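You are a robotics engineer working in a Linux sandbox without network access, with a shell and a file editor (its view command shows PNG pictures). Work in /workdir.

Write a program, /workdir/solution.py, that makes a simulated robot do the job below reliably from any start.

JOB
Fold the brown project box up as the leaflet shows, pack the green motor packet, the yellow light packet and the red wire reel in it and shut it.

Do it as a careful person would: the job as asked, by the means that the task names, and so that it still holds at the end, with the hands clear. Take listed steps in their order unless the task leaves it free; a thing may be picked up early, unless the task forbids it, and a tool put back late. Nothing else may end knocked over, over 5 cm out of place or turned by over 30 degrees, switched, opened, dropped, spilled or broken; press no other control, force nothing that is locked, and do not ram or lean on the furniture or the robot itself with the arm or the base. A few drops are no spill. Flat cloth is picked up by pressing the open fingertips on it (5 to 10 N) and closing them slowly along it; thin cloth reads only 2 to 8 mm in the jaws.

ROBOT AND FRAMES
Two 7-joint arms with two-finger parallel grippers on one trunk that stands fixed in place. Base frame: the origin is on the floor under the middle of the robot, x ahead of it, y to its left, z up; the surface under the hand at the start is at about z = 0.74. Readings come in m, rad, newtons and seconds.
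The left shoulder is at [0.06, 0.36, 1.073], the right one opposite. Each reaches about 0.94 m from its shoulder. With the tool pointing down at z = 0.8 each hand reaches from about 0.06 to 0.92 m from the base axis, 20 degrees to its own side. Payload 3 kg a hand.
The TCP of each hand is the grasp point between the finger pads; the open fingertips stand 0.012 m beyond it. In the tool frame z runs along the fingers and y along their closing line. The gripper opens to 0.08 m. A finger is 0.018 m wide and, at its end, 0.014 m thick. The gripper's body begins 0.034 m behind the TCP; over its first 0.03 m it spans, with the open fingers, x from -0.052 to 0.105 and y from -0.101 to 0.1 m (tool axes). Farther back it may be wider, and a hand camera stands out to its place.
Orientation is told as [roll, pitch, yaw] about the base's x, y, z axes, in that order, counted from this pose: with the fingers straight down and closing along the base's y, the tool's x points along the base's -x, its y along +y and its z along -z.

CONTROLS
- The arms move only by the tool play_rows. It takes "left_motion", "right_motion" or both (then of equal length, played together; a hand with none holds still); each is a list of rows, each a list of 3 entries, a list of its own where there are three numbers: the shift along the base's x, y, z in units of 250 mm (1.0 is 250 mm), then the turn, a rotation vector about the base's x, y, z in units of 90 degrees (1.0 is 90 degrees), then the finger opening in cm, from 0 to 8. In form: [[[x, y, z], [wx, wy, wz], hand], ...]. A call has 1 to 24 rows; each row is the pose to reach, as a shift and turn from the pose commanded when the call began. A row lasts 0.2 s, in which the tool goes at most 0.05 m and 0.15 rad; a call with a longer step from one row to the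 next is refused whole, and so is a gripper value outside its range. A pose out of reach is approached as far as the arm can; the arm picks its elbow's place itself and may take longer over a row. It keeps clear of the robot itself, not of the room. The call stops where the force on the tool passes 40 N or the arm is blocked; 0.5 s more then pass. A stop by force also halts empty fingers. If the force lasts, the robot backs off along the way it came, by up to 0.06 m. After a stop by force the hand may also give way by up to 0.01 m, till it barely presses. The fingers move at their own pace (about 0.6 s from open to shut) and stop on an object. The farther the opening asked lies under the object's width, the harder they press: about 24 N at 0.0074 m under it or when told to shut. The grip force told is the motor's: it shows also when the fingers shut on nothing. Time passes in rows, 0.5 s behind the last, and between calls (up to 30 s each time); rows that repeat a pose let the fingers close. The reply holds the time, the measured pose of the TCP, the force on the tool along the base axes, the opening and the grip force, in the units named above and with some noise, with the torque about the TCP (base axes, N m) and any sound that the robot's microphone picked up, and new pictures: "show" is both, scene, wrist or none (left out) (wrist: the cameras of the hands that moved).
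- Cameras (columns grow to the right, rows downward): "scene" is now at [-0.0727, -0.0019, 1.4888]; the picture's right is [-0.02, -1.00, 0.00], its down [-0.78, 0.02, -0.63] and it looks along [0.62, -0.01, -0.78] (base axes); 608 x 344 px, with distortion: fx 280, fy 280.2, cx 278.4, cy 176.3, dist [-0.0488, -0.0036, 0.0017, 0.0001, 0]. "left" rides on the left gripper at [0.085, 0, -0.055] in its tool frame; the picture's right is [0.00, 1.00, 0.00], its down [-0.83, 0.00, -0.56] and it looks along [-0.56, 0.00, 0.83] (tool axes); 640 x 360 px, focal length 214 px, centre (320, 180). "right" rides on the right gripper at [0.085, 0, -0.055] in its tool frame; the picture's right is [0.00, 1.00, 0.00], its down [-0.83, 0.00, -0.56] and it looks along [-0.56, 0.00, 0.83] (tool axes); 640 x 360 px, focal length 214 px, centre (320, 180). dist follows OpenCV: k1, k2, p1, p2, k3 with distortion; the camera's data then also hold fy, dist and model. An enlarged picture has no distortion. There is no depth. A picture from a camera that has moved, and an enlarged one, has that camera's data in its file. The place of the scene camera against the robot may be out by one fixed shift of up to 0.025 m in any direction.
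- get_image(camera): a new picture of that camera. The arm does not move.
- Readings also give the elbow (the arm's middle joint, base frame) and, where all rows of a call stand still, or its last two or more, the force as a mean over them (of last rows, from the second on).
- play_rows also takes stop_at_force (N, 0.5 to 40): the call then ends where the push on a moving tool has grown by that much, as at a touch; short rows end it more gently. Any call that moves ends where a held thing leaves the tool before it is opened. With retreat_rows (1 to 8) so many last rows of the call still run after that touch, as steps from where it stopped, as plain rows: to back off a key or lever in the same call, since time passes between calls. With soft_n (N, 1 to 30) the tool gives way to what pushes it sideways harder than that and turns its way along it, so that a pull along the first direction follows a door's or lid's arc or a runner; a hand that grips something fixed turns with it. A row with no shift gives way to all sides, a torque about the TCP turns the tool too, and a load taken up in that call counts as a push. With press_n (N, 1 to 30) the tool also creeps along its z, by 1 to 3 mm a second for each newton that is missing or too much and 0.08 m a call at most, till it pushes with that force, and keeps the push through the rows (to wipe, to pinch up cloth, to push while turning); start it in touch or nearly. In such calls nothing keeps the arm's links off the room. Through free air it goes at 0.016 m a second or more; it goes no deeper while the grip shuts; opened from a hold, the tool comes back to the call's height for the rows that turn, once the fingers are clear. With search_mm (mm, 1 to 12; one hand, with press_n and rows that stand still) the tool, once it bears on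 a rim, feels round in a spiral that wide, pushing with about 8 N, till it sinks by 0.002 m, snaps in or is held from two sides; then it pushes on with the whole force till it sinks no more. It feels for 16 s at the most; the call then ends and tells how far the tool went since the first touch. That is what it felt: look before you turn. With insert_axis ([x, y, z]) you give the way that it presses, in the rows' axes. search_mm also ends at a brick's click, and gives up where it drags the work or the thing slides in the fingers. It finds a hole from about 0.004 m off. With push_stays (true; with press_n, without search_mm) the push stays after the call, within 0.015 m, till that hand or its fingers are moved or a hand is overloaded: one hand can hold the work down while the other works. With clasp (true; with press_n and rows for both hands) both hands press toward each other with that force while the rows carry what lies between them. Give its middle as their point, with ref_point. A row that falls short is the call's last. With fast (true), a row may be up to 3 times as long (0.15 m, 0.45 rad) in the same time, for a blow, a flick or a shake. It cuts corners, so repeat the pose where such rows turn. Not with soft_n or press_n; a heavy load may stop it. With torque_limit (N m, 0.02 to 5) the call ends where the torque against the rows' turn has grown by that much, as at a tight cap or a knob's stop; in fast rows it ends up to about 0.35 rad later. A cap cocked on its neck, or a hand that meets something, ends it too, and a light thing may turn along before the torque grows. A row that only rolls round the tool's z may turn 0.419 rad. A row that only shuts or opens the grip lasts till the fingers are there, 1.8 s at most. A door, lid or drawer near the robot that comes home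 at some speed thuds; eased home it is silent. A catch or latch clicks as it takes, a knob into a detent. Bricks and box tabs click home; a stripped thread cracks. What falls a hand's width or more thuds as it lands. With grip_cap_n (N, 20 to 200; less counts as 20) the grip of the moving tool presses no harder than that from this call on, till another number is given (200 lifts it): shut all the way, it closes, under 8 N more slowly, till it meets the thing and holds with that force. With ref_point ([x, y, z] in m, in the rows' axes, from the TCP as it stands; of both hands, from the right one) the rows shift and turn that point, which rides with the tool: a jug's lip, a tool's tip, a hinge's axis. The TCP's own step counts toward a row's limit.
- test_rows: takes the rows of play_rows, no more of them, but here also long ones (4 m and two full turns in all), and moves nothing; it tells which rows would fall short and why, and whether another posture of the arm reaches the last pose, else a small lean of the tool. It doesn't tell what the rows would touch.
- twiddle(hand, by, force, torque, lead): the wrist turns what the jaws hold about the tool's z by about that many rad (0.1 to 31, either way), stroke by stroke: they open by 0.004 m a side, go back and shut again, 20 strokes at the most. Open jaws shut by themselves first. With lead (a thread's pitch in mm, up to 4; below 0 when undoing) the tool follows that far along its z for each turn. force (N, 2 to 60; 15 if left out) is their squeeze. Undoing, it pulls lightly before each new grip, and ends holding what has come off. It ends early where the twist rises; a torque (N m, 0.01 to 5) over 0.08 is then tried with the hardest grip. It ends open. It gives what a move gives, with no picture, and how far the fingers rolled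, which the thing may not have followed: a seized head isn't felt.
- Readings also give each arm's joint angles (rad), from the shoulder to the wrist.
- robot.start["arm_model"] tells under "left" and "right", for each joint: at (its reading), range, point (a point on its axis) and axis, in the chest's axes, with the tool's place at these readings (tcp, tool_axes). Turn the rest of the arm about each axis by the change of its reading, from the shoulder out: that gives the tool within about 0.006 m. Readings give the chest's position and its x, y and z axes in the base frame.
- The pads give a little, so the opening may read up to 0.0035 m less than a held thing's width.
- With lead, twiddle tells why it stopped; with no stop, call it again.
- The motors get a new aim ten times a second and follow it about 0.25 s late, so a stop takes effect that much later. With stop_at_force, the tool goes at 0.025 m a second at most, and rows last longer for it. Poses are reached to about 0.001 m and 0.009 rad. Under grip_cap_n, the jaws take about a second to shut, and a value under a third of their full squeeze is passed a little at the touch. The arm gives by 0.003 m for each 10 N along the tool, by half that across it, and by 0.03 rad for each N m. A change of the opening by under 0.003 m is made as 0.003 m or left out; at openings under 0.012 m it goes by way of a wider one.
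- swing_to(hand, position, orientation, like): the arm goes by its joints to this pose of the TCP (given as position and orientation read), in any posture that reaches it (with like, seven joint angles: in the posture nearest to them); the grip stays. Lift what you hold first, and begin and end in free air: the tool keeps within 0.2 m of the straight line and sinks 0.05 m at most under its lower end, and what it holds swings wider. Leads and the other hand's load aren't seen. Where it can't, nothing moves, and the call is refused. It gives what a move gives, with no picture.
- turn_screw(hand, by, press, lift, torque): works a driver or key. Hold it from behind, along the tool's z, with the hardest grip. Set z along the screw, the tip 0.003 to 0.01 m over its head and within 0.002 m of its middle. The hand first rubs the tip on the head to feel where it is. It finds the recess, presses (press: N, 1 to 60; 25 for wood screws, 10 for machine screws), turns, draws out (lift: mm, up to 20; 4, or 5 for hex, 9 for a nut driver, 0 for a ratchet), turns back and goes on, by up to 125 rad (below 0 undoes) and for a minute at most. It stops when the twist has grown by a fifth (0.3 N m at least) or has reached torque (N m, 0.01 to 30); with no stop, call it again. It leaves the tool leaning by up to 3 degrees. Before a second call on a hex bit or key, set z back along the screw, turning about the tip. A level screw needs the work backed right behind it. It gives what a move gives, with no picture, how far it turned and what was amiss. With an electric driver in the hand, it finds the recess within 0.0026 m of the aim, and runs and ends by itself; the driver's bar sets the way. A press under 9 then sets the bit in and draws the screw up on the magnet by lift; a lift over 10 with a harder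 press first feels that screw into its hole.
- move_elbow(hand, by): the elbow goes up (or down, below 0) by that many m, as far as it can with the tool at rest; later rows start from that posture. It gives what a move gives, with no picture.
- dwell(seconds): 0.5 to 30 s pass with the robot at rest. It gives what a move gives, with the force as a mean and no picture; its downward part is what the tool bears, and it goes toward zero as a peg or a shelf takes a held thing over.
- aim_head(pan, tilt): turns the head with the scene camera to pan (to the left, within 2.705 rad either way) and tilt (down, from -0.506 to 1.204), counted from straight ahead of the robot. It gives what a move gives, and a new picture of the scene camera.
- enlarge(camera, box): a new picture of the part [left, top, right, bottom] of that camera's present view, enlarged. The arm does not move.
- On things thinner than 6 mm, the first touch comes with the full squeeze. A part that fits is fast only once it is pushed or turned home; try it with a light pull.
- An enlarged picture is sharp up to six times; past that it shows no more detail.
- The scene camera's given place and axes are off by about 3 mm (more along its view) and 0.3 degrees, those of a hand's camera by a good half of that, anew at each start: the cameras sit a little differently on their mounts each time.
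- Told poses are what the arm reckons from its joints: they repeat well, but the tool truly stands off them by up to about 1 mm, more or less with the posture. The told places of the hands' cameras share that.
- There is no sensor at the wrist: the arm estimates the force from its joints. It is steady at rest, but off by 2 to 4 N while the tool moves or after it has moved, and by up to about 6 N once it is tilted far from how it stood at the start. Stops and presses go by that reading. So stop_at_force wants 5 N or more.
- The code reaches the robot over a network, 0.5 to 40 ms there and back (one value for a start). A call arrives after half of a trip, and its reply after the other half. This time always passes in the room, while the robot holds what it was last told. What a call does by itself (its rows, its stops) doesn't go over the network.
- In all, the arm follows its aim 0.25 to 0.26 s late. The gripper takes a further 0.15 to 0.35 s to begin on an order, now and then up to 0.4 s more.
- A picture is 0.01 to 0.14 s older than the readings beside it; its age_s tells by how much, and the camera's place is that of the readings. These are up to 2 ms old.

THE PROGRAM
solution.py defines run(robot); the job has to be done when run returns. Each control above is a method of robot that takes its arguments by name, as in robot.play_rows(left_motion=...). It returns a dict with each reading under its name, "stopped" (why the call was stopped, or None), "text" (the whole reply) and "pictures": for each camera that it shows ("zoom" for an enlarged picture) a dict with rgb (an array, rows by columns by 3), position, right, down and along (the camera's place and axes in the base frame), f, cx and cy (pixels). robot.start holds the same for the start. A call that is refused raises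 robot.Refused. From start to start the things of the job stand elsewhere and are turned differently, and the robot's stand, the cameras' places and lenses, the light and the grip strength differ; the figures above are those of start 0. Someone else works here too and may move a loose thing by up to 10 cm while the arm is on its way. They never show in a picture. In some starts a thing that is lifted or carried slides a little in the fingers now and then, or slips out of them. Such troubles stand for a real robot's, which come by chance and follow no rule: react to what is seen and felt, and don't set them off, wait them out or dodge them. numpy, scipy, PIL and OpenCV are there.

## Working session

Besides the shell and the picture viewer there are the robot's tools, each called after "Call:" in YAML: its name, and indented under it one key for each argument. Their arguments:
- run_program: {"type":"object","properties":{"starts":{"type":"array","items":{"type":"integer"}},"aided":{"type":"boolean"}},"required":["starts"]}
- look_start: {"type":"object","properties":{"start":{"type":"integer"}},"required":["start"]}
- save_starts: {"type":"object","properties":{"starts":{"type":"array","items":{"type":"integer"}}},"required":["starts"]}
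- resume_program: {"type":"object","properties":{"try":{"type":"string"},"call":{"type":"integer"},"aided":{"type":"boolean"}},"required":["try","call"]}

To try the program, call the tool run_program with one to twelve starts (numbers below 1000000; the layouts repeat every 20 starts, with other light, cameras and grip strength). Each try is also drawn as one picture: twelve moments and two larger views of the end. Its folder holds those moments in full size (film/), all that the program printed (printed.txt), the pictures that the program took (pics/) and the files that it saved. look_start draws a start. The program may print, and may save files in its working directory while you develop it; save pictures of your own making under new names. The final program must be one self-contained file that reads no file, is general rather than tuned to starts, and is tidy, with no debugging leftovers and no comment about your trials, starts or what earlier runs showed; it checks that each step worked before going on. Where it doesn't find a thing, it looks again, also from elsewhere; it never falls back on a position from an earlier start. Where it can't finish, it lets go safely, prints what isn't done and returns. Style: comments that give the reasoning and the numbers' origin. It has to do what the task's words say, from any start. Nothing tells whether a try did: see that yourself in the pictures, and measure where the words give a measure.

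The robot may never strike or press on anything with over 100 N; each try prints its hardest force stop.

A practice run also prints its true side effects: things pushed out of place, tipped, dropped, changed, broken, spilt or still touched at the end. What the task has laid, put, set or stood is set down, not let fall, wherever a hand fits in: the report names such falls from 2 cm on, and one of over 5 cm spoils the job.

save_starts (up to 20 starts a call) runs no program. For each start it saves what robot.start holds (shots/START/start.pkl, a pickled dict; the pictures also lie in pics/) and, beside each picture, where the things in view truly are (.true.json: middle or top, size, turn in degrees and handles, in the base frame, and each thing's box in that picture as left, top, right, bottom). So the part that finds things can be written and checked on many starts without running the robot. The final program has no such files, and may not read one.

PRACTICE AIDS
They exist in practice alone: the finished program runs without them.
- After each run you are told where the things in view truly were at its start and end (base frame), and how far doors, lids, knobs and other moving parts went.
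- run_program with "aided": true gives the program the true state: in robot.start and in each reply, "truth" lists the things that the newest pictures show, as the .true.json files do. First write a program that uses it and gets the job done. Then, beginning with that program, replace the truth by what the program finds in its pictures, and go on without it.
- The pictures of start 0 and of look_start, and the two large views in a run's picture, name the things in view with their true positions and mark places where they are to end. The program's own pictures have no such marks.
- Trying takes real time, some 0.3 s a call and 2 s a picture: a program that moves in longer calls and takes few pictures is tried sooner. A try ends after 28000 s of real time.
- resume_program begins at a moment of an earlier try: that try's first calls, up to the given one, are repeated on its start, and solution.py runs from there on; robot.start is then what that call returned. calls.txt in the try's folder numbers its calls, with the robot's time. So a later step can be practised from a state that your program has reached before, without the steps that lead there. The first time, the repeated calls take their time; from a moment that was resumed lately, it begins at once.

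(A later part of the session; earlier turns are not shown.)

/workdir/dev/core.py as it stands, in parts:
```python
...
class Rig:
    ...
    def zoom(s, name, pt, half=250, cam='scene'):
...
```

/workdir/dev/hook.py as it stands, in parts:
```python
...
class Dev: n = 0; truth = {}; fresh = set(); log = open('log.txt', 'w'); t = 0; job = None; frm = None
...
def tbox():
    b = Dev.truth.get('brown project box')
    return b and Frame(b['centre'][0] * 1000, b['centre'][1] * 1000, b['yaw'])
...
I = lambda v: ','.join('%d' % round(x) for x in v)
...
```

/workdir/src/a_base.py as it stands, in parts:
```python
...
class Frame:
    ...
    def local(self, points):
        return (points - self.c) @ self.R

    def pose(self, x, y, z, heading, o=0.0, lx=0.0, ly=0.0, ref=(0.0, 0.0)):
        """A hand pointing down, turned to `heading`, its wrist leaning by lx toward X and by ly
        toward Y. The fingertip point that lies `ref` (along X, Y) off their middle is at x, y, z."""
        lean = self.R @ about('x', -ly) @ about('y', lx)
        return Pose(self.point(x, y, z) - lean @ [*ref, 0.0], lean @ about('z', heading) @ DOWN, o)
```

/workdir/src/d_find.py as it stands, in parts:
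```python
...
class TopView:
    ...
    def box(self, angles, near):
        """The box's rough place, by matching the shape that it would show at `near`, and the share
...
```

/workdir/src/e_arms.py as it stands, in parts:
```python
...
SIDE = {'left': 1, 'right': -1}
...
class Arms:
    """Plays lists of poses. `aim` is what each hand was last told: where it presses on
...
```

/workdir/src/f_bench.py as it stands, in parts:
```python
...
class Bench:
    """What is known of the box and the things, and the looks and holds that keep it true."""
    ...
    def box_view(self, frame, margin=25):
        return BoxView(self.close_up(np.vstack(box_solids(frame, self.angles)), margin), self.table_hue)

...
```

```bash
cd /workdir; W=170 dev/lg 073 15 'turn the blank' | head -48
```

```text
#64 t77 == turn the blank 
#65 t77 look box 458,9 y-110.2 e[-0.3 -0.3] -0.2 sh0.99 mis0  | 
#67 t81 look box 458,9 y-110.1 e[-0.3 -0.4] -0.1 sh0.70 mis502  | 
#69 t86 MOVED brown project box [0.458, 0.009, 0.742] [0.431, -0.025, 0.744]
#70 t91 MOVED brown project box [0.431, -0.025, 0.744] [0.472, -0.086, 0.743]
#79 t108 look box 474,-85 y0.4 e[0.5 0.1] 0.4 sh0.99 mis65  | 
#79 t108 == fold the far side 
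#81 t110 look box 474,-86 y0.4 e[ 0.6 -0.7] 0.4 sh0.77 mis575  | 
#83 t113 look box 474,-86 y0.4 e[ 0.6 -0.8] 0.4 sh0.78 mis607  | 
#85 t119 edge felt 0.0 l 1,104,6 o80 F-4,4,23 r 145,36,4 o0 F11,1,1
#91 t141 look box 472,-87 y-0.2 e[ 0.9 -0.7] -0.2 sh0.71 mis661 fS=88/88 | fS88 fFE-12 fBE-12
#91 t141 == fold the near side 
#93 t147 edge felt 0.0 l 0,104,6 o80 F2,1,20 r -144,35,4 o0 F-7,-1,5
#105 t176 look box 479,-86 y1.1 e[ 1.3 -0.7] 0.1 sh0.63 mis657 nS=92/91 | nS91 nFE-24 nBE-25 fS88 fFE-12 fBE-12
#105 t176 == fold the near front ear 
#107 t182 STOP row 11 (left hand): passed its limit at 40 N (the readings are from after the l -1,97,6 o80 F4,1,1 r -26,-61,8 o20 F2,1,1
#107 t182 ! fold the near front ear: row 11 (left hand): passed its limit at 40 N the measured one.
#113 t190 look box 476,-75 y-1.9 e[ 0.9 -0.5] 0.1 sh0.86 mis110 nFE=96/94 | nS94 nFE94 nBE-25 fS88 fFE-12 fBE-12
#115 t195 look box 476,-75 y-1.9 e[ 1.1 -1.1] 0.1 sh0.66 mis520  | 
#117 t197 look box 476,-75 y-1.9 e[ 1.1 -0.1] 0.1 sh0.71 mis589  | 
#119 t203 STOP row 11 (left hand): passed its limit at 40 N (the readings are from after the l 3,97,7 o80 F2,0,1 r -27,-62,8 o19 F2,0,0
#119 t203 ! fold the near front ear: row 11 (left hand): passed its limit at 40 N the measured one.
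#125 t211 look box 474,-63 y-5.3 e[ 0.7 -0.4] -0.3 sh0.86 mis94 nFE=95/94 | nS94 nFE94 nBE-25 fS88 fFE-12 fBE-12
#127 t216 look box 474,-64 y-5.3 e[ 0.8 -0.9] -0.3 sh0.66 mis402  | 
#129 t219 look box 474,-64 y-5.3 e[ 1.  -0.9] -0.3 sh0.66 mis531  | 
#131 t225 STOP row 11 (left hand): passed its limit at 40 N (the readings are from after the l 0,97,7 o80 F2,1,2 r -30,-64,8 o20 F1,2,0
#131 t225 ! fold the near front ear: row 11 (left hand): passed its limit at 40 N the measured one.
#137 t232 look box 474,-52 y-8.6 e[ 1.4 -0.6] 0.4 sh0.87 mis91 nFE=95/94 | nS94 nFE94 nBE-25 fS88 fFE-12 fBE-12
#139 t237 look box 474,-52 y-8.6 e[ 1.5 -1.2] 0.4 sh0.67 mis361  | 
#141 t239 look box 475,-53 y-8.7 e[ 0.8 -0.7] 0.3 sh0.67 mis446  | 
#143 t245 STOP row 11 (left hand): passed its limit at 40 N (the readings are from after the l 1,98,7 o80 F1,0,0 r -26,-62,8 o20 F1,1,1
#143 t245 ! fold the near front ear: row 11 (left hand): passed its limit at 40 N the measured one.
#143 t245 PRINT Not done: fold the near front ear; fold the far front ear; raise the front wall; lock the front wall; fold the near back ear; fold the far back ear; bring
#147 t253 FINAL box 475,-53 y-8.7 e[  5.5 -11.9] 4.3 nS94 nFE94 nBE-25 fS88 fFE-12 fBE-12 [('-120,285,10', 0), ('67,309,9', 0), ('18,-276,10', 0)]
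```

```bash
cd /workdir; W=200 dev/lg 073 0 'bring the things' | head -75
```

```text
#167 t329 == bring the things round to the front 
#169 t331 find green f1235 636,280 y131 h20 e[-0.4 -0.9] -4 z10 t0
#170 t331 find green f1235 636,280 y131 h20 e[-0.4 -0.9] -4 z10 t0
#173 t336 find green f214 636,280 y135 h20 e[-0.3 -1.2] -0 z10 t0
#178 t342 find green f214 635,280 y134 h20 e[-0.7 -1. ] -1 z10 t0
#178 t342 seat [-0.1 -0.2] hang 4.1
#180 t344 find green f214 575,73 y91 h20 e[ 1.2 12.2] -1 z54 t0
#180 t344 seat [12.9  2.6] hang 9.6
#180 t344 ! bring the things round to the front: the thing has slid in the fingers.
#182 t349 STOP row 10 (left hand): changed by as much as was asked  l 110,317,10 o37 F0,1,-1 r -100,-356,230 o80 F-1,1,2
#190 t358 look box 538,-42 y1.8 e[ 1.1 -0.6] -0.2 sh0.95 mis0  | 
#191 t358 find green f1235 636,280 y131 h20 e[ 0.2 -1.1] -4 z10 t0
#192 t358 find green f1235 636,280 y131 h20 e[ 0.1 -1.2] -4 z10 t0
#195 t364 find green f214 636,280 y135 h20 e[ 0.  -1.3] -0 z10 t0
#200 t368 find green f214 636,279 y135 h20 e[-0.  -0.9] -0 z10 t0
#200 t368 seat [-0.4 -0.2] hang 3.1
#202 t370 find green f214 571,59 y92 h20 e[-0.7 -0.7] 0 z60 t0
#202 t370 seat [-0.3 -0.2] hang 3.0
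#208 t382 find yellow f1074 428,256 y133 h18 e[ 1.2 -0.7] -2 z9 t0
#209 t382 find yellow f1074 428,256 y133 h18 e[ 1.2 -0.8] -2 z9 t0
#212 t386 find yellow f214 427,256 y135 h18 e[ 0.1 -0.8] -0 z9 t0
#217 t391 find yellow f214 427,255 y135 h18 e[ 0.1 -0.8] -0 z9 t0
#217 t391 seat [-0.9  0. ] hang 2.8
#219 t393 find yellow f214 498,55 y92 h18 e[-1.4 -1.6] -0 z59 t0
#219 t393 seat [-0.7 -0.6] hang 2.3
#225 t404 find red f1198 582,-265 y-0 h20 e[ 2.4 -1. ] -57 z10 t0
#227 t406 look box 538,-42 y1.8 e[ 1.1 -0.8] -0.2 sh0.95 mis0  | 
#228 t406 find green f1206 581,-160 y87 h20 e[-0.3 -0.2] -3 z10 t0
#229 t406 find yellow f1141 489,-164 y89 h18 e[1.2 0.3] -1 z9 t0
#230 t406 find red f1207 579,-264 y20 h20 e[-0.9 -0.1] -37 z10 t0
#230 t406 work 532,-40 edge 380.0 box 538,-42 y1.8 e[ 1.1 -0.8] -0.2
#230 t406 == raise the back wall 
#232 t408 look box 538,-42 y1.8 e[ 1.1 -0.6] -0.2 sh0.86 mis71  | 
#234 t411 look box 538,-41 y1.7 e[ 0.3 -0.5] -0.3 sh0.86 mis115  | 
#236 t418 edge felt 0.0 l 1,249,1 o0 F-3,12,-2 r 1,-46,51 o80 F-1,-1,23
#244 t443 look box 539,-42 y1.9 e[0.2 0.9] -0.1 sh0.79 mis118 Li=16/16 BW=50/48 | BW48 Li16 nBE90 fBE90
#244 t443 == fold the near wing 
#253 t474 STOP row 21 (left hand): the held thing left the tool; the commanded pose is now the measured one l -72,71,115 o12 F-3,1,-2 r -4,-47,51 o80 F1,0,1
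#265 t505 look box 542,-40 y5.0 e[ 0.4 -0.1] 1.0 sh0.77 mis63 Li=14/16 BW=50/47 nW=88/92 | BW47 Li16 nBE90 nW92 fBE90
#265 t505 PRINT Not yet able to fold the near wing.
#281 t551 look box 550,-42 y2.4 e[0.6 0.6] 0.4 sh0.66 mis138 Li=11/16 BW=51/47 nW=91/92 | BW47 Li16 nBE90 nW92 fBE90
#281 t551 == fold the far wing 
#289 t579 MOVED brown project box [0.55, -0.043, 0.742] [0.532, -0.027, 0.747]
#293 t597 look box 549,-42 y2.4 e[ 16.3 -31.8] -20.6 TILT11 sh0.11 mis6030 Li=134/17 BW=9/49 fW=57/57 | BW49 Li17 nBE90 nW92 fBE90 fW57
#293 t597 PRINT Not yet able to fold the far wing.
#295 t602 TEXT left hand out of reach, approached as far as the arm can: row 6 (row 6: the arm is stretched; short by 0.019 m and 0.122 rad)
#295 t602 SHORT l 180,33,107 o62 F-1,1,1 r -9,-70,51 o80 F1,0,4 lag ['28,100,80'] l[24,76,17,27,-29,112,-60] e346,203,1073 r[-48,66,61,128,-60,23,-41] e319,-537,1165
#295 t602 TEST every row is in reach
#296 t602 ! fold the far wing: the left hand fell short of its aim.
#299 t607 TEXT left hand out of reach, approached as far as the arm can: row 3 (row 3: the arm is stretched; short by 0.019 m and 0.0 rad)
#299 t607 SHORT l 179,35,180 o74 F-1,3,-1 r -8,-71,200 o80 F0,1,-1 lag ['223,-318,-50', '0,0,90'] l[28,69,4,28,-17,117,-64] e343,201,1109 r[-60,60,83,132,-48,37,-41] e269,-562,1222
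#299 t607 TEST every row is in reach
#300 t607 ! fold the far wing: the left hand fell short of its aim.
#306 t615 look box 524,20 y127.5 e[18.9 35.6] 104.5 sh0.17 mis7666 Li=134/15 BW=9/44 fW=57/57 | BW44 Li15 nBE90 nW92 fBE90 fW57
#306 t615 ! fold the far wing: the box is not where it was.
#306 t615 PRINT Not done: fold the far wing; fold the flap; pack the green motor packet; pack the yellow light packet; pack the red wire reel; see that all is packed; shut the box.
#310 t621 FINAL box 524,20 y127.5 e[18.9 35.6] 104.5 BW44 Li15 nBE90 nW92 fBE90 fW57 [('1,-152,10', 0), ('-87,-120,9', 0), ('-41,-248,10', 0)]
```

```bash
cd /workdir; W=200 dev/lg 073 7 'raise the back' | grep -v ' find ' | head -32; echo; W=200 dev/lg 073 5 'turn the blank' 'fold the far side'|head -20;  W=200 dev/lg 073 5 'raise the front wall' 'lock'|head; W=200 dev/lg 073 5 '== shut' |head -20;  W=200 dev/lg 073 10 'turn the blank' 'fold the far side'|head -20
```

```text
#194 t355 == raise the back wall 
#196 t357 look box 503,-37 y0.7 e[-0.3  1.4] -0.3 sh0.85 mis78  | 
#198 t360 look box 503,-37 y0.7 e[-0.2  1.4] -0.3 sh0.85 mis123  | 
#200 t366 edge felt 0.0 l 1,251,1 o0 F-1,11,1 r 0,-44,51 o80 F-3,0,26
#208 t392 look box 503,-37 y0.9 e[0.  1.4] -0.1 sh0.79 mis127 Li=16/16 BW=50/48 | WT94 IW85 BW48 Li16 nBE91 fBE90
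#208 t392 == fold the near wing 
#217 t423 STOP row 18 (left hand): the held thing left the tool; the commanded pose is now the measured one l -74,70,116 o12 F1,2,1 r -1,-46,52 o80 F-1,3,6
#229 t454 look box 505,-36 y1.7 e[-0.   1.9] 0.7 sh0.83 mis132 Li=14/16 BW=50/47 nW=94/92 | WT94 IW85 BW47 Li16 nBE91 nW92 fBE90
#229 t454 == fold the far wing 
#241 t500 look box 505,-36 y1.7 e[13.   8.1] -11.3 sh0.22 mis1633 Li=22/16 BW=45/47 fW=-2/58 | WT94 IW85 BW47 Li16 nBE91 nW92 fBE90 fW58
#241 t500 PRINT Not yet able to fold the far wing.
#253 t548 look box 505,-36 y1.6 e[13.5  8.8] -12.4 sh0.21 mis1762 Li=26/16 BW=38/43 fW=126/58 | WT94 IW85 BW43 Li16 nBE91 nW92 fBE90 fW58
#253 t548 == fold the flap 
#267 t588 look box 505,-36 y1.7 e[28.   4.5] -7.3 sh0.12 mis5831 Li=66/16 BW=-2/41 Fp=97/58 | WT94 IW85 BW41 Li16 Fp58 nBE90 nW92 fBE90 fW58
#267 t588 == pack the green motor packet 
#272 t595 look box 505,-36 y1.7 e[28.   4.5] -7.3 sh0.44 mis5771  | 
#272 t595 ! pack the green motor packet: the box is not where it was.
#278 t600 look box 478,-44 y9.4 e[0.2 0.6] 0.4 sh0.69 mis3327  | 
#278 t600 ! pack the green motor packet: the box is not where it was.
#284 t605 look box 478,-44 y9.4 e[0.1 0.6] 0.4 sh0.70 mis3330  | 
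#284 t605 ! pack the green motor packet: the box is not where it was.
#290 t610 look box 478,-44 y9.4 e[0.2 0.7] 0.4 sh0.70 mis3326  | 
#290 t610 ! pack the green motor packet: the box is not where it was.
#290 t610 PRINT Not done: pack the green motor packet; pack the yellow light packet; pack the red wire reel; see that all is packed; shut the box.
#294 t615 FINAL box 478,-44 y9.4 e[0.2 0.7] 0.4 WT94 IW85 BW41 Li16 Fp58 nBE90 nW92 fBE90 fW58 [('43,-119,10', 0), ('-47,-105,9', 0), ('-93,-212,10', 0)]

#52 t59 == turn the blank 
#53 t59 look box 471,-3 y54.7 e[0.6 0.1] -0.3 sh0.95 mis0  | 
#55 t62 look box 471,-4 y54.6 e[0.3 0.2] -0.4 sh0.64 mis393  | 
#56 t64 STOP row 7 (right hand): passed its limit at 40 N (the readings are from after the l 144,25,2 o0 F5,0,1 r -150,25,3 o8 F-5,-1,1
#56 t64 ! turn the blank: row 7 (right hand): passed its limit at 40 N the measured one.
#62 t71 look box 475,4 y55.2 e[ 1.2 -0.2] 0.2 sh0.97 mis0  | 
#63 t71 look box 475,4 y55.2 e[ 1.2 -0.2] 0.2 sh0.96 mis0  | 
#65 t75 look box 475,4 y55.0 e[ 1. -0.] 0.0 sh0.64 mis430  | 
#67 t79 MOVED brown project box [0.474, 0.004, 0.742] [0.496, -0.021, 0.744]
#68 t82 MOVED brown project box [0.496, -0.021, 0.744] [0.46, -0.04, 0.746]
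#83 t108 look box 460,-39 y0.1 e[-0.2  0.6] 0.1 sh1.00 mis129  | 
#83 t108 == fold the far side 
#142 t236 == raise the front wall 
#143 t238 STOP row 4 (left hand): passed its limit at 40 N (the readings are from after the  l 1,104,6 o80 F0,0,0 r -16,-246,100 o80 F3,0,1
#143 t238 ! raise the front wall: row 4 (left hand): passed its limit at 40 N the measured one.
#149 t244 look box 461,-39 y0.3 e[0.7 0.6] 0.3 sh0.85 mis15 FW=-0/0 | nS90 nFE92 nBE-20 fS89 fFE92 fBE-14
#151 t249 look box 461,-39 y0.3 e[0.8 0.7] 0.3 sh0.67 mis736  | 
#153 t252 look box 461,-40 y0.3 e[0.1 0.4] 0.3 sh0.66 mis735  | 
#156 t259 edge felt 2.3 l 0,22,5 o80 F-2,8,23 r 1,-160,0 o0 F3,-10,2
#170 t291 look box 462,-39 y0.4 e[0.3 1.3] 0.4 sh0.62 mis663 FW=46/50 | FW50 nS90 nFE92 nBE-20 fS89 fFE91 fBE-14
#170 t291 == lock the front wall 
#424 t733 == shut the box 
#427 t738 look box 465,-38 y-0.4 e[-0.3  1.7] 0.6 sh0.85 mis208  | 
#429 t741 look box 465,-38 y-0.5 e[-0.2  1.8] 0.5 sh0.83 mis233  | 
#440 t774 MOVED brown project box [0.464, -0.053, 0.741] [0.467, -0.074, 0.741]
#440 t774 MOVED yellow light packet [0.427, -0.062, 0.752] [0.43, -0.086, 0.752]
#440 t774 MOVED red wire reel [0.463, -0.023, 0.753] [0.462, -0.044, 0.753]
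#448 t785 look box 464,-39 y-0.5 e[ 1.3 34.8] -6.5 sh0.57 mis3812 Li=86/47 | WT95 IW84 BW63 Li47 Fp51 nBE89 nW91 fBE90 fW90
#448 t785 ! shut the box: the box is not where it was.
#452 t791 ! shut the box: the box is not to be seen.
#456 t796 ! shut the box: the box is not to be seen.
#460 t801 ! shut the box: the box is not to be seen.
#460 t801 PRINT Not done: shut the box.
#464 t806 FINAL box 464,-39 y-0.5 e[ 1.3 34.8] -6.5 WT95 IW84 BW63 Li47 Fp51 nBE89 nW91 fBE90 fW90 [('37,-9,13', 0), ('-37,-8,12', 0), ('-1,30,13', 0)]
#52 t56 == turn the blank 
#53 t56 look box 451,-44 y61.3 e[1.  0.4] 0.3 sh0.96 mis0  | 
#55 t59 look box 451,-44 y61.2 e[0.8 0.5] 0.2 sh0.64 mis395  | 
#56 t61 STOP row 5 (left hand): passed its limit at 40 N (the readings are from after the  l 152,28,2 o0 F0,2,1 r -151,24,2 o0 F-1,2,0
#56 t61 ! turn the blank: row 5 (left hand): passed its limit at 40 N the measured one.
#62 t68 look box 452,-43 y61.3 e[ 0.5 -0.3] 0.3 sh0.95 mis0  | 
#63 t68 look box 452,-43 y61.3 e[ 0.5 -0.4] 0.3 sh0.94 mis0  | 
#65 t72 look box 451,-43 y61.2 e[ 0.2 -0.4] 0.2 sh0.64 mis409  | 
#66 t74 STOP row 6 (right hand): passed its limit at 40 N (the readings are from after the l 146,28,2 o0 F0,0,-1 r -152,23,2 o10 F-1,0,2
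#66 t74 ! turn the blank: row 6 (right hand): passed its limit at 40 N the measured one.
#72 t82 look box 452,-39 y61.6 e[1.2 0.1] -0.4 sh0.94 mis0  | 
#73 t82 look box 452,-39 y61.6 e[1.2 0.2] -0.4 sh0.95 mis0  | 
#75 t85 look box 452,-39 y61.6 e[1.1 0.1] -0.4 sh0.61 mis423  | 
#77 t89 MOVED brown project box [0.453, -0.039, 0.742] [0.483, -0.033, 0.744]
#78 t92 MOVED brown project box [0.483, -0.033, 0.744] [0.443, -0.056, 0.745]
#93 t119 look box 444,-56 y-0.2 e[-0.1  0.7] -0.2 sh0.97 mis155  | 
#93 t119 == fold the far side 
```

```bash
cd /workdir; sed -n 425,450p runs/073_start5/calls.txt | tr '\n' ';'; ls runs/073_start5/pics | tail -12 | tr '\n' ' '; python3 - <<'EOF'
from PIL import Image
import glob
fs=['runs/073_start5/pics/'+sorted(glob.glob('*zoom.png',root_dir='runs/073_start5/pics'))[-1],'runs/073_start7/pics/'+sorted(glob.glob('*zoom.png',root_dir='runs/073_start7/pics'))[-1],'runs/073_start18/pics/'+sorted(glob.glob('*zoom.png',root_dir='runs/073_start18/pics'))[-1],'runs/073_start10/pics/'+sorted(glob.glob('*zoom.png',root_dir='runs/073_start10/pics'))[-1]]
o=Image.new('RGB',(1216,688))
for i,f in enumerate(fs): o.paste(Image.open(f).convert('RGB').resize((608,344)),((i%2)*608,(i//2)*344))
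o.save('pics/m.png')
EOF
W=200 dev/lg 073 18 '== shut' |head; W=200 dev/lg 073 10 '== shut' |head
```

```text
425 735.7 s play_rows;426 738.4 s play_rows;427 738.4 s enlarge;428 741.0 s play_rows;429 741.0 s enlarge;430 745.0 s play_rows;431 748.9 s play_rows;432 754.5 s dwell;433 756.2 s play_rows;434 757.5 s play_rows;435 762.8 s play_rows;436 763.5 s play_rows;437 765.0 s play_rows;438 766.1 s play_rows;439 772.6 s dwell;440 773.9 s play_rows;441 777.8 s play_rows;442 780.0 s play_rows;443 780.8 s swing_to;444 781.5 s swing_to;445 782.3 s swing_to;446 783.0 s swing_to;447 785.1 s play_rows;448 785.1 s enlarge;449 787.1 s play_rows;450 788.6 s play_rows;476_zoom.json 476_zoom.png 496_zoom.json 496_zoom.png 500_scene.json 500_scene.png 504_scene.json 504_scene.png 508_scene.json 508_scene.png 512_zoom.json 512_zoom.png #359 t664 == shut the box 
#362 t670 look box 504,-61 y-0.6 e[1.1 0.4] 0.4 sh0.88 mis296  | 
#364 t673 look box 504,-61 y-0.6 e[1.1 0.4] 0.4 sh0.88 mis275  | 
#383 t719 look box 503,-72 y1.4 e[1.5 0.1] 0.4 sh0.90 mis31 Li=100/86 | WT95 IW84 BW86 Li86 Fp91 nBE89 nW93 fBE89 fW90
#389 t738 look box 503,-62 y1.5 e[1.3 9.9] -0.5 sh0.67 mis1766 Li=90/93 | WT95 IW84 BW86 Fp86 nBE89 nW92 fBE89 fW90
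#391 t741 FINAL box 503,-62 y1.5 e[1.3 9.9] -0.5 WT95 IW84 BW86 Fp86 nBE89 nW92 fBE89 fW90 [('37,-10,13', 0), ('-37,-9,12', 0), ('0,29,13', 0)]
#391 t703 == shut the box 
#394 t708 look box 448,-56 y1.1 e[-0.4  1.4] 0.1 sh0.87 mis221  | 
#396 t711 look box 448,-56 y1.1 e[-0.3  1.4] 0.1 sh0.87 mis256  | 
#415 t756 look box 448,-66 y3.3 e[0.5 0.7] 0.3 sh0.86 mis8 Li=82/88 | WT95 IW84 BW86 Fp90 nBE89 nW92 fBE89 fW92
#421 t776 look box 448,-65 y3.4 e[0.3 0.8] 0.4 sh0.88 mis0 Li=88/93 | WT95 IW84 BW86 Fp86 nBE89 nW92 fBE89 fW92
#423 t780 FINAL box 448,-65 y3.4 e[0.3 0.8] 0.4 WT95 IW84 BW86 Fp86 nBE89 nW92 fBE89 fW92 [('37,-11,13', 0), ('-37,-10,12', 0), ('0,29,13', 0)]
```

View /workdir/pics/m.png

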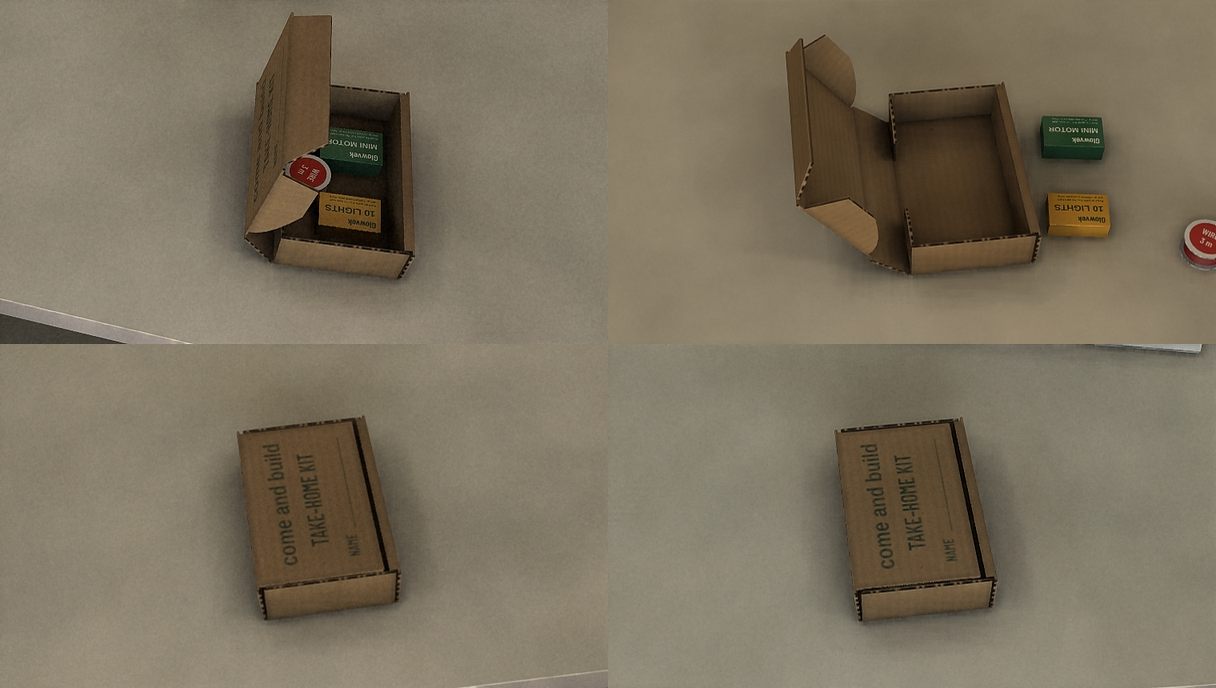

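```bash
cd /workdir; cat > dev/x4.py <<'EOF'
import sys
_pl = Arms.play
def play2(self, ways, **k):
    names = [sys._getframe(i).f_code.co_name for i in (1, 2)]
    n = max(map(len, ways.values()))
    if not ({'fold_wing', 'shut'} & set(names)) or 'travel' in names: return _pl(self, ways, **k)
    step = 4 if n > 8 else 2 if n > 5 else 9
    for i in range(0, n, step): _pl(self, {h: w[i:i + step] for h, w in ways.items()}, **k)
    if Dev.job.angles.get('far wing', 0) < 50 or 'shut' in names: Dev.job.box_view(Dev.job.box, 60)
Arms.play = play2
_p2 = print
def print(*a, **k):
    _p2(*a, **k)
    if 'file' not in k: raise StopIteration
_ls = Bench.attempt
def attempt2(self, what, *a, **k):
    _ls(self, what, *a, **k)
    if Dev.frm is None: raise StopIteration
Bench.attempt = attempt2
def hands():
    j = Dev.job; F = tbox() or j.box
    return 'B%s,%.0f ' % (I(F.c[:2] - j.box.c[:2]), F.yaw - j.box.yaw) + ' '.join('%s %s o%.0f F%s' % (h[0], I(F.local(j.arms.pose(h).p)), j.arms.pose(h).o, I(np.array(j.arms.readings[h + '_contact_force']) @ F.R)) for h in SIDE)
EOF
dev/build "from=073_start7:fold the far wing,073_start5:shut the box" v=2 extra=x4.py
```

```text
/workdir/runs/073_start7/state_229_fold_the_far_wing.b64
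/workdir/runs/073_start5/state_424_shut_the_box.b64
1536 lines
```

Call:
resume_program:
  try: "073_start7"
  call: 229
  aided: true

```text
start 7: the program ran to its end; ended at 506 s after 30 calls; force stops 0; side effects: hk box roll is still touched; picture: runs/074_start7/film.png
truly, at the start (base frame, m): brown project box middle [0.42, 0.014, 0.741], turned -104.0 degrees; green motor packet middle [0.549, 0.368, 0.75], turned -177.0 degrees; brown project box inside top [0.422, 0.013, 0.743], turned -104.0 degrees; yellow light packet middle [0.502, 0.241, 0.749], turned 142.0 degrees; red wire reel middle [0.34, -0.208, 0.75], turned -74.0 degrees; brown project box right lid wing middle [0.545, -0.121, 0.741], turned to 0.0 degrees (shut 90.0, open 0.0); brown project box lid flap middle [0.633, -0.041, 0.741], turned to 0.0 degrees (shut 90.0, open 0.0); brown project box right back ear middle [0.468, -0.113, 0.741], turned to 0.0 degrees (shut 90.0, open 0.0); brown project box lid middle [0.567, -0.024, 0.741], turned to -0.0 degrees (shut 90.0, open 0.0); deck spacer middle [0.486, 0.57, 0.766], turned 90.0 degrees; brown project box left side middle [0.448, 0.121, 0.741], turned to 0.0 degrees (shut 90.0, open 0.0); brown project box back wall middle [0.496, -0.006, 0.741], turned to -0.0 degrees (shut 90.0, open 0.0); brown project box left back ear middle [0.523, 0.101, 0.741], turned to 0.0 degrees (shut 90.0, open 0.0); brown project box right side middle [0.393, -0.094, 0.741], turned to 0.0 degrees (shut 90.0, open 0.0); brass thumb nut middle [0.426, 0.57, 0.754], turned 90.0 degrees; brown project box left front ear middle [0.37, 0.141, 0.741], turned to -0.0 degrees (shut 90.0, open 0.0)
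truly, at the end (base frame, m): brown project box middle [0.49, -0.051, 0.741], turned 15.0 degrees; green motor packet middle [0.539, -0.156, 0.75], turned 90.0 degrees; brown project box inside top [0.49, -0.05, 0.743], turned 15.0 degrees; yellow light packet middle [0.448, -0.156, 0.749], turned 90.0 degrees; red wire reel middle [0.419, -0.269, 0.75], turned -119.0 degrees; brown project box wall top middle [0.504, -0.103, 0.784], turned to 94.2 degrees (shut 90.0, open 0.0); brown project box inner wall middle [0.503, -0.099, 0.763], turned to 84.8 degrees (shut 90.0, open 0.0); brown project box front wall middle [0.505, -0.106, 0.763], turned to 89.4 degrees (shut 90.0, open 0.0); brown project box right side middle [0.576, -0.028, 0.763], turned to 91.6 degrees (shut 90.0, open 0.0); brown project box left side middle [0.405, -0.074, 0.763], turned to 91.6 degrees (shut 90.0, open 0.0); brown project box right back ear middle [0.538, 0.017, 0.762], turned to 89.7 degrees (shut 90.0, open 0.0); brown project box back wall middle [0.472, 0.018, 0.757], turned to 47.4 degrees (shut 90.0, open 0.0); brown project box left back ear middle [0.415, -0.017, 0.762], turned to 90.6 degrees (shut 90.0, open 0.0); brown project box lid middle [0.462, 0.054, 0.819], turned to 16.0 degrees (shut 90.0, open 0.0); brown project box left lid wing middle [0.384, 0.02, 0.828], turned to 91.7 degrees (shut 90.0, open 0.0); brown project box right lid wing middle [0.554, 0.067, 0.828], turned to 59.7 degrees (shut 90.0, open 0.0)
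truly, parts that move: brown project box right lid wing turns from 90 (shut) to 0 (open) degrees: 0 at the start, -0.5 to 107.4 on the way, 59.7 at the end; brown project box lid flap turns from 90 (shut) to 0 (open) degrees: 0 at the start, 0 to 3.9 on the way, 1.2 at the end; brown project box right back ear turns from 90 (shut) to 0 (open) degrees: 0 at the start, -30.9 to 154.9 on the way, 89.7 at the end; brown project box lid turns from 90 (shut) to 0 (open) degrees: -0 at the start, -0 to 33.4 on the way, 16 at the end; brown project box left side turns from 90 (shut) to 0 (open) degrees: 0 at the start, -0.1 to 152.7 on the way, 91.6 at the end; brown project box back wall turns from 90 (shut) to 0 (open) degrees: -0 at the start, -0.3 to 90.6 on the way, 47.4 at the end; brown project box left back ear turns from 90 (shut) to 0 (open) degrees: 0 at the start, -45.2 to 156.3 on the way, 90.6 at the end; brown project box right side turns from 90 (shut) to 0 (open) degrees: 0 at the start, -0.1 to 149 on the way, 91.6 at the end
Not yet able to fold the far wing.
```

Call:
resume_program:
  try: "073_start5"
  call: 424
  aided: true

```text
start 5: the program ran to its end; ended at 818 s after 55 calls; force stops 2, the hardest at 40 N; side effects: none; picture: runs/075_start5/film.png
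truly, at the start (base frame, m): brown project box middle [0.471, -0.004, 0.741], turned 55.0 degrees; green motor packet middle [0.495, 0.273, 0.75], turned 129.0 degrees; brown project box inside top [0.469, -0.003, 0.743], turned 55.0 degrees; yellow light packet middle [0.59, 0.26, 0.749], turned 142.0 degrees; red wire reel middle [0.337, -0.161, 0.75], turned -162.0 degrees; brown project box inner wall middle [0.575, -0.078, 0.741], turned to -0.0 degrees (shut 90.0, open 0.0); brown project box wall top middle [0.555, -0.064, 0.741], turned to -0.0 degrees (shut 90.0, open 0.0); brown project box front wall middle [0.534, -0.05, 0.741], turned to -0.0 degrees (shut 90.0, open 0.0); brown project box left front ear middle [0.472, -0.141, 0.741], turned to -0.0 degrees (shut 90.0, open 0.0); brown project box right front ear middle [0.6, 0.039, 0.741], turned to -0.0 degrees (shut 90.0, open 0.0); box leaflet middle [0.815, 0.159, 0.873], turned -87.0 degrees; brown project box left side middle [0.407, -0.095, 0.741], turned to 0.0 degrees (shut 90.0, open 0.0); brown project box right back ear middle [0.471, 0.131, 0.741], turned to 0.0 degrees (shut 90.0, open 0.0); brown project box right side middle [0.535, 0.086, 0.741], turned to 0.0 degrees (shut 90.0, open 0.0); brown project box right lid wing middle [0.403, 0.166, 0.741], turned to 0.0 degrees (shut 90.0, open 0.0); deck spacer middle [0.486, 0.62, 0.766], turned 90.0 degrees
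truly, at the end (base frame, m): brown project box middle [0.464, -0.045, 0.741], turned 1.0 degrees; green motor packet middle [0.501, -0.059, 0.753], turned 91.0 degrees; yellow light packet middle [0.427, -0.058, 0.752], turned 91.0 degrees; brown project box wall top middle [0.465, -0.098, 0.784], turned to 95.0 degrees (shut 90.0, open 0.0); brown project box front wall middle [0.465, -0.101, 0.763], turned to 89.4 degrees (shut 90.0, open 0.0); brown project box inner wall middle [0.465, -0.094, 0.763], turned to 84.1 degrees (shut 90.0, open 0.0); brown project box lid flap middle [0.465, -0.09, 0.767], turned to 86.2 degrees (shut 90.0, open 0.0); brown project box right front ear middle [0.527, -0.097, 0.762], turned to 89.6 degrees (shut 90.0, open 0.0); brown project box lid middle [0.464, -0.037, 0.784], turned to 93.2 degrees (shut 90.0, open 0.0); brown project box left side middle [0.375, -0.047, 0.763], turned to 90.4 degrees (shut 90.0, open 0.0); brown project box left lid wing middle [0.38, -0.042, 0.769], turned to 91.8 degrees (shut 90.0, open 0.0); brown project box right side middle [0.553, -0.043, 0.763], turned to 91.5 degrees (shut 90.0, open 0.0); brown project box right lid wing middle [0.549, -0.038, 0.769], turned to 90.3 degrees (shut 90.0, open 0.0); brown project box back wall middle [0.463, 0.013, 0.763], turned to 87.1 degrees (shut 90.0, open 0.0); brown project box left back ear middle [0.399, 0.007, 0.763], turned to 89.4 degrees (shut 90.0, open 0.0); brown project box right back ear middle [0.527, 0.01, 0.762], turned to 89.4 degrees (shut 90.0, open 0.0)
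truly, parts that move: brown project box inner wall turns from 90 (shut) to 0 (open) degrees: -0 at the start, -0.2 to 107.2 on the way, 84.1 at the end; brown project box wall top turns from 90 (shut) to 0 (open) degrees: -0 at the start, -0.5 to 97.9 on the way, 95 at the end; brown project box front wall turns from 90 (shut) to 0 (open) degrees: -0 at the start, -0.3 to 90.9 on the way, 89.4 at the end; brown project box left front ear turns from 90 (shut) to 0 (open) degrees: -0 at the start, -44.5 to 156.2 on the way, 89.6 at the end; brown project box right front ear turns from 90 (shut) to 0 (open) degrees: -0 at the start, -32.8 to 156.1 on the way, 89.6 at the end; brown project box left side turns from 90 (shut) to 0 (open) degrees: 0 at the start, -0.3 to 152.7 on the way, 90.4 at the end; brown project box right back ear turns from 90 (shut) to 0 (open) degrees: 0 at the start, -33.4 to 155 on the way, 89.4 at the end; brown project box right side turns from 90 (shut) to 0 (open) degrees: 0 at the start, -0.1 to 149.7 on the way, 91.5 at the end
```

```bash
cd /workdir; W=260 dev/lg 074 7 . | sed 's/WT9. IW8. //; s/nBE[0-9]* //; s/fBE[0-9]* //; s/r\[.*//' | head -40
```

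```text
#229 t454 == fold the far wing l[-67,20,69,149,-40,30,-54] e183,454,1361 
#230 t456     B1,-2,-1 l 137,203,125 o50 F1,-1,0 r -2,-45,51 o80 F0,2,6 BW47 Li16 nW92 l[-31,40,53,111,-42,50,-44] e302,427,1282 
#231 t461     B1,-2,-1 l 104,115,90 o3 F1,-2,0 r -2,-45,51 o80 F-1,1,6 BW47 Li16 nW92 l[-22,50,48,102,-5,54,18] e341,409,1232 
#233 t463     B0,-1,-1 l 103,107,94 o3 F2,0,-2 r -1,-45,51 o80 F-1,2,6 BW47 Li16 nW92 fW21 l[-20,49,48,101,-14,56,5] e340,396,1236 
#234 t464     B0,-2,-1 l 97,100,98 o3 F2,0,-1 r -2,-45,51 o80 F-2,1,6 BW47 Li16 nW92 fW50 l[-19,47,50,104,-26,55,-12] e334,387,1248 
#235 t465     B0,-2,-1 l 87,96,100 o3 F2,1,0 r -2,-45,52 o80 F-1,2,6 BW47 Li16 nW92 fW80 l[-20,44,52,111,-39,48,-27] e323,387,1265 
#236 t467     B0,-2,0 l 81,94,100 o3 F2,1,1 r -2,-45,52 o80 F-2,1,6 BW47 Li15 nW92 fW102 l[-22,41,52,117,-50,39,-38] e312,391,1278 
#238 t471     B0,-2,0 l 81,94,100 o3 F3,1,1 r -2,-45,51 o80 F-2,0,7 BW47 Li15 nW92 fW102 l[-22,41,52,117,-49,39,-38] e312,390,1278 
#239 t473     B0,-2,0 l 95,96,98 o3 F-2,1,1 r -2,-45,51 o80 F-1,2,7 BW47 Li16 nW92 fW60 l[-19,47,51,106,-30,53,-17] e331,386,1253 
#241 t475     B0,-2,0 l 104,102,143 o26 F0,1,-1 r -2,-45,51 o80 F-1,1,6 BW47 Li16 nW92 fW57 l[-21,43,54,105,-27,57,-19] e318,389,1271 
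#243 t477     B0,-2,0 l 110,141,109 o63 F0,0,-2 r -2,-45,51 o80 F-1,2,6 BW47 Li16 nW92 fW57 l[-19,63,58,81,-31,89,-84] e368,395,1176 
#244 t478     B0,-2,0 l 99,111,107 o63 F1,0,-1 r -2,-45,51 o80 F-1,1,6 BW47 Li16 nW92 fW57 l[-17,65,59,81,-32,89,-81] e371,382,1170 
#245 t479     B0,-2,0 l 98,68,117 o63 F1,0,-1 r -2,-45,51 o80 F-1,2,7 BW47 Li21 nW92 fW57 l[-11,66,59,74,-30,91,-79] e374,349,1162 
#247 t481     B-1,-2,0 l 86,66,117 o54 F1,-1,0 r -1,-45,51 o80 F-1,1,6 BW47 Li21 nW92 fW63 l[-13,66,61,78,-31,89,-85] e373,359,1166 
#248 t482     B-1,-2,0 l 81,67,116 o41 F2,-2,0 r -1,-45,51 o80 F-1,0,6 BW47 Li20 nW92 fW91 l[-14,67,62,79,-33,89,-95] e374,364,1164 
#249 t483     B-3,-3,2 l 81,70,116 o25 F1,-3,-1 r -1,-44,51 o80 F-2,1,6 BW47 Li21 nW92 fW107 l[-16,67,64,82,-34,89,-102] e373,374,1165 
#250 t484     B-13,-13,10 l 98,67,115 o15 F2,-1,-1 r 5,-36,51 o80 F-1,1,5 BW47 Li19 nW92 fW84 l[-18,70,67,82,-38,90,-120] e376,383,1153 
#251 t486     B-13,-12,11 l 99,64,115 o12 F1,-1,-1 r 4,-37,51 o80 F-1,1,5 BW47 Li18 nW92 fW87 l[-19,70,68,82,-39,91,-126] e376,385,1150 
#253 t498     B-13,-13,11 l 99,65,115 o12 F1,-1,-1 r 5,-36,51 o80 F-1,1,5 BW47 Li18 nW92 fW86 l[-19,70,68,82,-39,91,-126] e376,385,1150 
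#254 t500     B-14,-13,12 l 112,54,116 o51 F1,1,-1 r 5,-36,51 o80 F-1,2,4 BW63 Li18 nW92 fW64 l[-13,66,61,78,-32,89,-88] e374,359,1164 
#255 t502     B-15,-14,13 l 163,132,126 o62 F0,-1,-2 r 6,-35,51 o80 F-1,3,5 BW48 Li18 nW92 fW60 l[-21,62,60,81,-32,91,-85] e365,403,1183 
#256 t504     B-15,-14,13 l 200,172,124 o50 F-1,1,0 r 6,-35,51 o80 F-1,2,4 BW48 Li18 nW92 fW60 l[-32,41,55,111,-44,51,-42] e303,433,1278 
#258 t506     B-15,-15,13 l 84,338,99 o80 F1,0,-1 r 6,-35,51 o80 F-2,1,3 BW47 Li16 nW92 fW60 l[-68,21,70,149,-42,31,-52] e185,463,1357 
#259 t506 look box 505,-36 y1.6 e[18.  10.4] -13.4 sh0.21 mis2436 Li=19/16 BW=49/47 fW=-2/60 | BW47 Li16 nW92 fW60
#259 t506 PRINT Not yet able to fold the far wing.
```

```bash
cd /workdir; W=230 dev/lg 075 5 . | sed 's/WT9. IW8. //; s/nBE[0-9]* //; s/fBE[0-9]* //; s/ l\[.*//' | head -60; grep -h "left the tool" runs/073_start*/log.txt | cut -c1-20,100-200
```

```text
#424 t734 == shut the box
#425 t736     B0,-2,-1 l -25,335,100 o80 F0,2,1 r -16,-245,101 o80 F3,1,0 BW44 Li16 Fp54 nW93 fW91
#426 t738     B0,-2,-1 l -26,336,100 o80 F1,2,0 r 0,-46,66 o80 F1,1,1 BW44 Li16 Fp54 nW93 fW91
#427 t738 look box 465,-38 y-0.4 e[-0.3  1.8] 0.6 sh0.85 mis247  | 
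#428 t741     B0,-2,-1 l -26,335,100 o80 F1,2,0 r 1,-45,52 o80 F3,2,25 BW44 Li16 Fp54 nW93 fW91
#429 t741 look box 465,-38 y-0.4 e[-0.1  1.7] 0.6 sh0.83 mis245  | 
#430 t745     B0,-2,-1 l -25,252,74 o62 F1,1,2 r 1,-45,52 o80 F3,2,28 BW44 Li16 Fp54 nW93 fW91
#431 t747     B0,-6,-1 l -23,117,102 o62 F1,1,1 r 0,-41,49 o80 F2,0,17 BW67 Li19 Fp54 nW93 fW91
#432 t748     B0,-6,-1 l -22,62,76 o62 F0,2,4 r 0,-41,48 o80 F3,3,16 BW91 Li28 Fp54 nW93 fW91
#433 t749     B0,-6,-1 l -23,52,61 o62 F0,2,6 r 0,-41,48 o80 F3,4,16 BW91 Li43 Fp54 nW93 fW91
#434 t750     B0,-6,-1 l -22,38,60 o62 F0,4,3 r 0,-42,47 o80 F2,-1,12 BW91 Li53 Fp54 nW93 fW91
#436 t756     B0,-8,0 l -21,40,60 o62 F0,3,3 r 0,-39,46 o80 F4,0,9 BW91 Li52 Fp54 nW93 fW91
#437 t758     B1,-11,0 l -21,44,60 o62 F1,2,3 r -1,-80,70 o80 F2,1,-1 BW91 Li50 Fp54 nW93 fW91
#438 t759     B1,-12,1 l -20,47,62 o62 F0,7,8 r 34,-58,97 o80 F5,-10,-2 BW90 Li46 Fp66 nW93 fW91
#440 t760     B1,-12,1 l -20,47,60 o62 F2,6,8 r 34,-51,82 o80 F1,-6,-3 BW89 Li49 Fp88 nW93 fW91
#441 t762     B1,-12,1 l -20,46,59 o62 F1,6,10 r 34,-44,74 o80 F3,-4,-2 BW90 Li50 Fp105 nW93 fW91
#442 t763     B1,-12,1 l -20,45,58 o62 F1,5,12 r 34,-39,69 o80 F3,-3,-4 BW89 Li52 Fp116 nW93 fW91
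#443 t764     B1,-12,1 l -20,46,52 o63 F2,3,18 r 34,-36,58 o80 F3,-3,-6 BW84 Li64 Fp120 nW93 fW91
#444 t766     B1,-12,1 l -20,44,47 o64 F2,0,18 r 34,-37,51 o80 F2,-3,-4 BW83 Li70 Fp122 nW93 fW91
#445 t767     B0,-4,1 l -20,38,39 o62 F2,3,6 r 35,-48,52 o80 F2,-3,0 BW86 Li81 Fp114 nW92 fW90
#446 t768     B0,-4,1 l -20,38,38 o62 F1,3,6 r 35,-49,52 o80 F1,-4,0 BW86 Li82 Fp110 nW92 fW90
#448 t769     B0,-4,1 l -21,37,37 o62 F2,2,4 r 32,-149,71 o80 F1,1,0 BW86 Li82 Fp92 nW92 fW90
#450 t770     B0,-6,1 l -21,37,35 o62 F0,1,3 r 32,-146,71 o80 F0,0,0 BW86 Fp90 nW92 fW90
#452 t777     B0,-6,1 l -21,37,36 o62 F1,1,1 r 32,-146,71 o80 F-1,0,0 BW86 Fp90 nW92 fW90
#453 t778     B0,-6,1 l -21,57,80 o62 F1,1,-1 r 33,-147,71 o80 F2,0,2 BW86 Fp90 nW92 fW90
#455 t782     B0,-6,1 l -13,341,99 o80 F0,-1,0 r 32,-146,71 o80 F2,0,0 BW86 Fp90 nW92 fW90
#456 t784     B0,-6,1 l 144,443,240 o80 F0,2,0 r 33,-146,71 o80 F2,1,0 BW86 Fp90 nW92 fW90
#461 t790     B0,-6,1 l -14,340,100 o80 F1,1,1 r 32,-147,71 o80 F1,-1,1 BW86 Fp90 nW92 fW90
#462 t790 look box 464,-43 y1.4 e[0.2 1.6] 0.4 sh0.81 mis12 Li=82/88 | BW86 Fp90 nW92 fW90
#463 t792     B0,-2,-0 l -14,341,100 o80 F0,0,0 r 1,-45,70 o80 F2,0,0 BW86 Fp90 nW92 fW90
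#464 t793     B0,-2,-0 l -14,340,100 o80 F0,0,0 r 1,-45,56 o80 F3,0,1 BW86 Fp90 nW92 fW90
#465 t794     B0,-2,-0 l -14,340,100 o80 F0,0,0 r 1,-45,49 o80 F3,0,1 BW86 Fp88 nW92 fW90
#466 t795     B0,-2,-0 l -14,340,100 o80 F0,0,0 r 1,-45,46 o80 F1,1,4 BW86 Fp86 nW92 fW90
#467 t796     B0,-2,-0 l -14,340,100 o80 F0,0,0 r 1,-45,46 o80 F-1,-1,12 BW86 Fp86 nW92 fW90
#469 t807     B0,-2,-0 l -14,340,100 o80 F0,0,0 r 1,-45,46 o80 F0,-1,12 BW86 Fp86 nW92 fW90
#470 t809     B0,-2,-0 l -14,340,100 o80 F0,0,0 r 0,-46,69 o80 F2,-1,0 BW86 Fp86 nW92 fW90
#472 t811     B0,-2,-0 l -14,340,100 o80 F1,0,0 r -25,-244,100 o80 F3,0,0 BW86 Fp86 nW92 fW90
#473 t813     B0,-2,-0 l -14,340,100 o80 F1,0,1 r 130,-358,240 o80 F4,0,1 BW87 Fp86 nW92 fW90
#478 t818     B0,-2,-0 l -14,340,100 o80 F1,0,1 r -26,-244,100 o80 F2,-1,-1 BW87 Fp86 nW92 fW90
#479 t818 look box 464,-43 y1.3 e[0.5 2.1] 0.3 sh0.79 mis14 Li=86/93 | BW87 Fp86 nW92 fW90
#253 t474 STOP stoppow the measured one l -72,71,115 o12 F-3,1,-2 r -4,-47,51 o80 F1,0,1
#179 t313 STOP stoppow the measured one l 3,175,31 o80 F-1,0,1 r 1,-48,9 o20 F-2,1,0
#297 t560 STOP stoppow the measured one l 73,74,115 o12 F-1,0,0 r 2,-45,51 o80 F4,0,3
#217 t423 STOP stoppow the measured one l -74,70,116 o12 F1,2,1 r -1,-46,52 o80 F-1,3,6
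```

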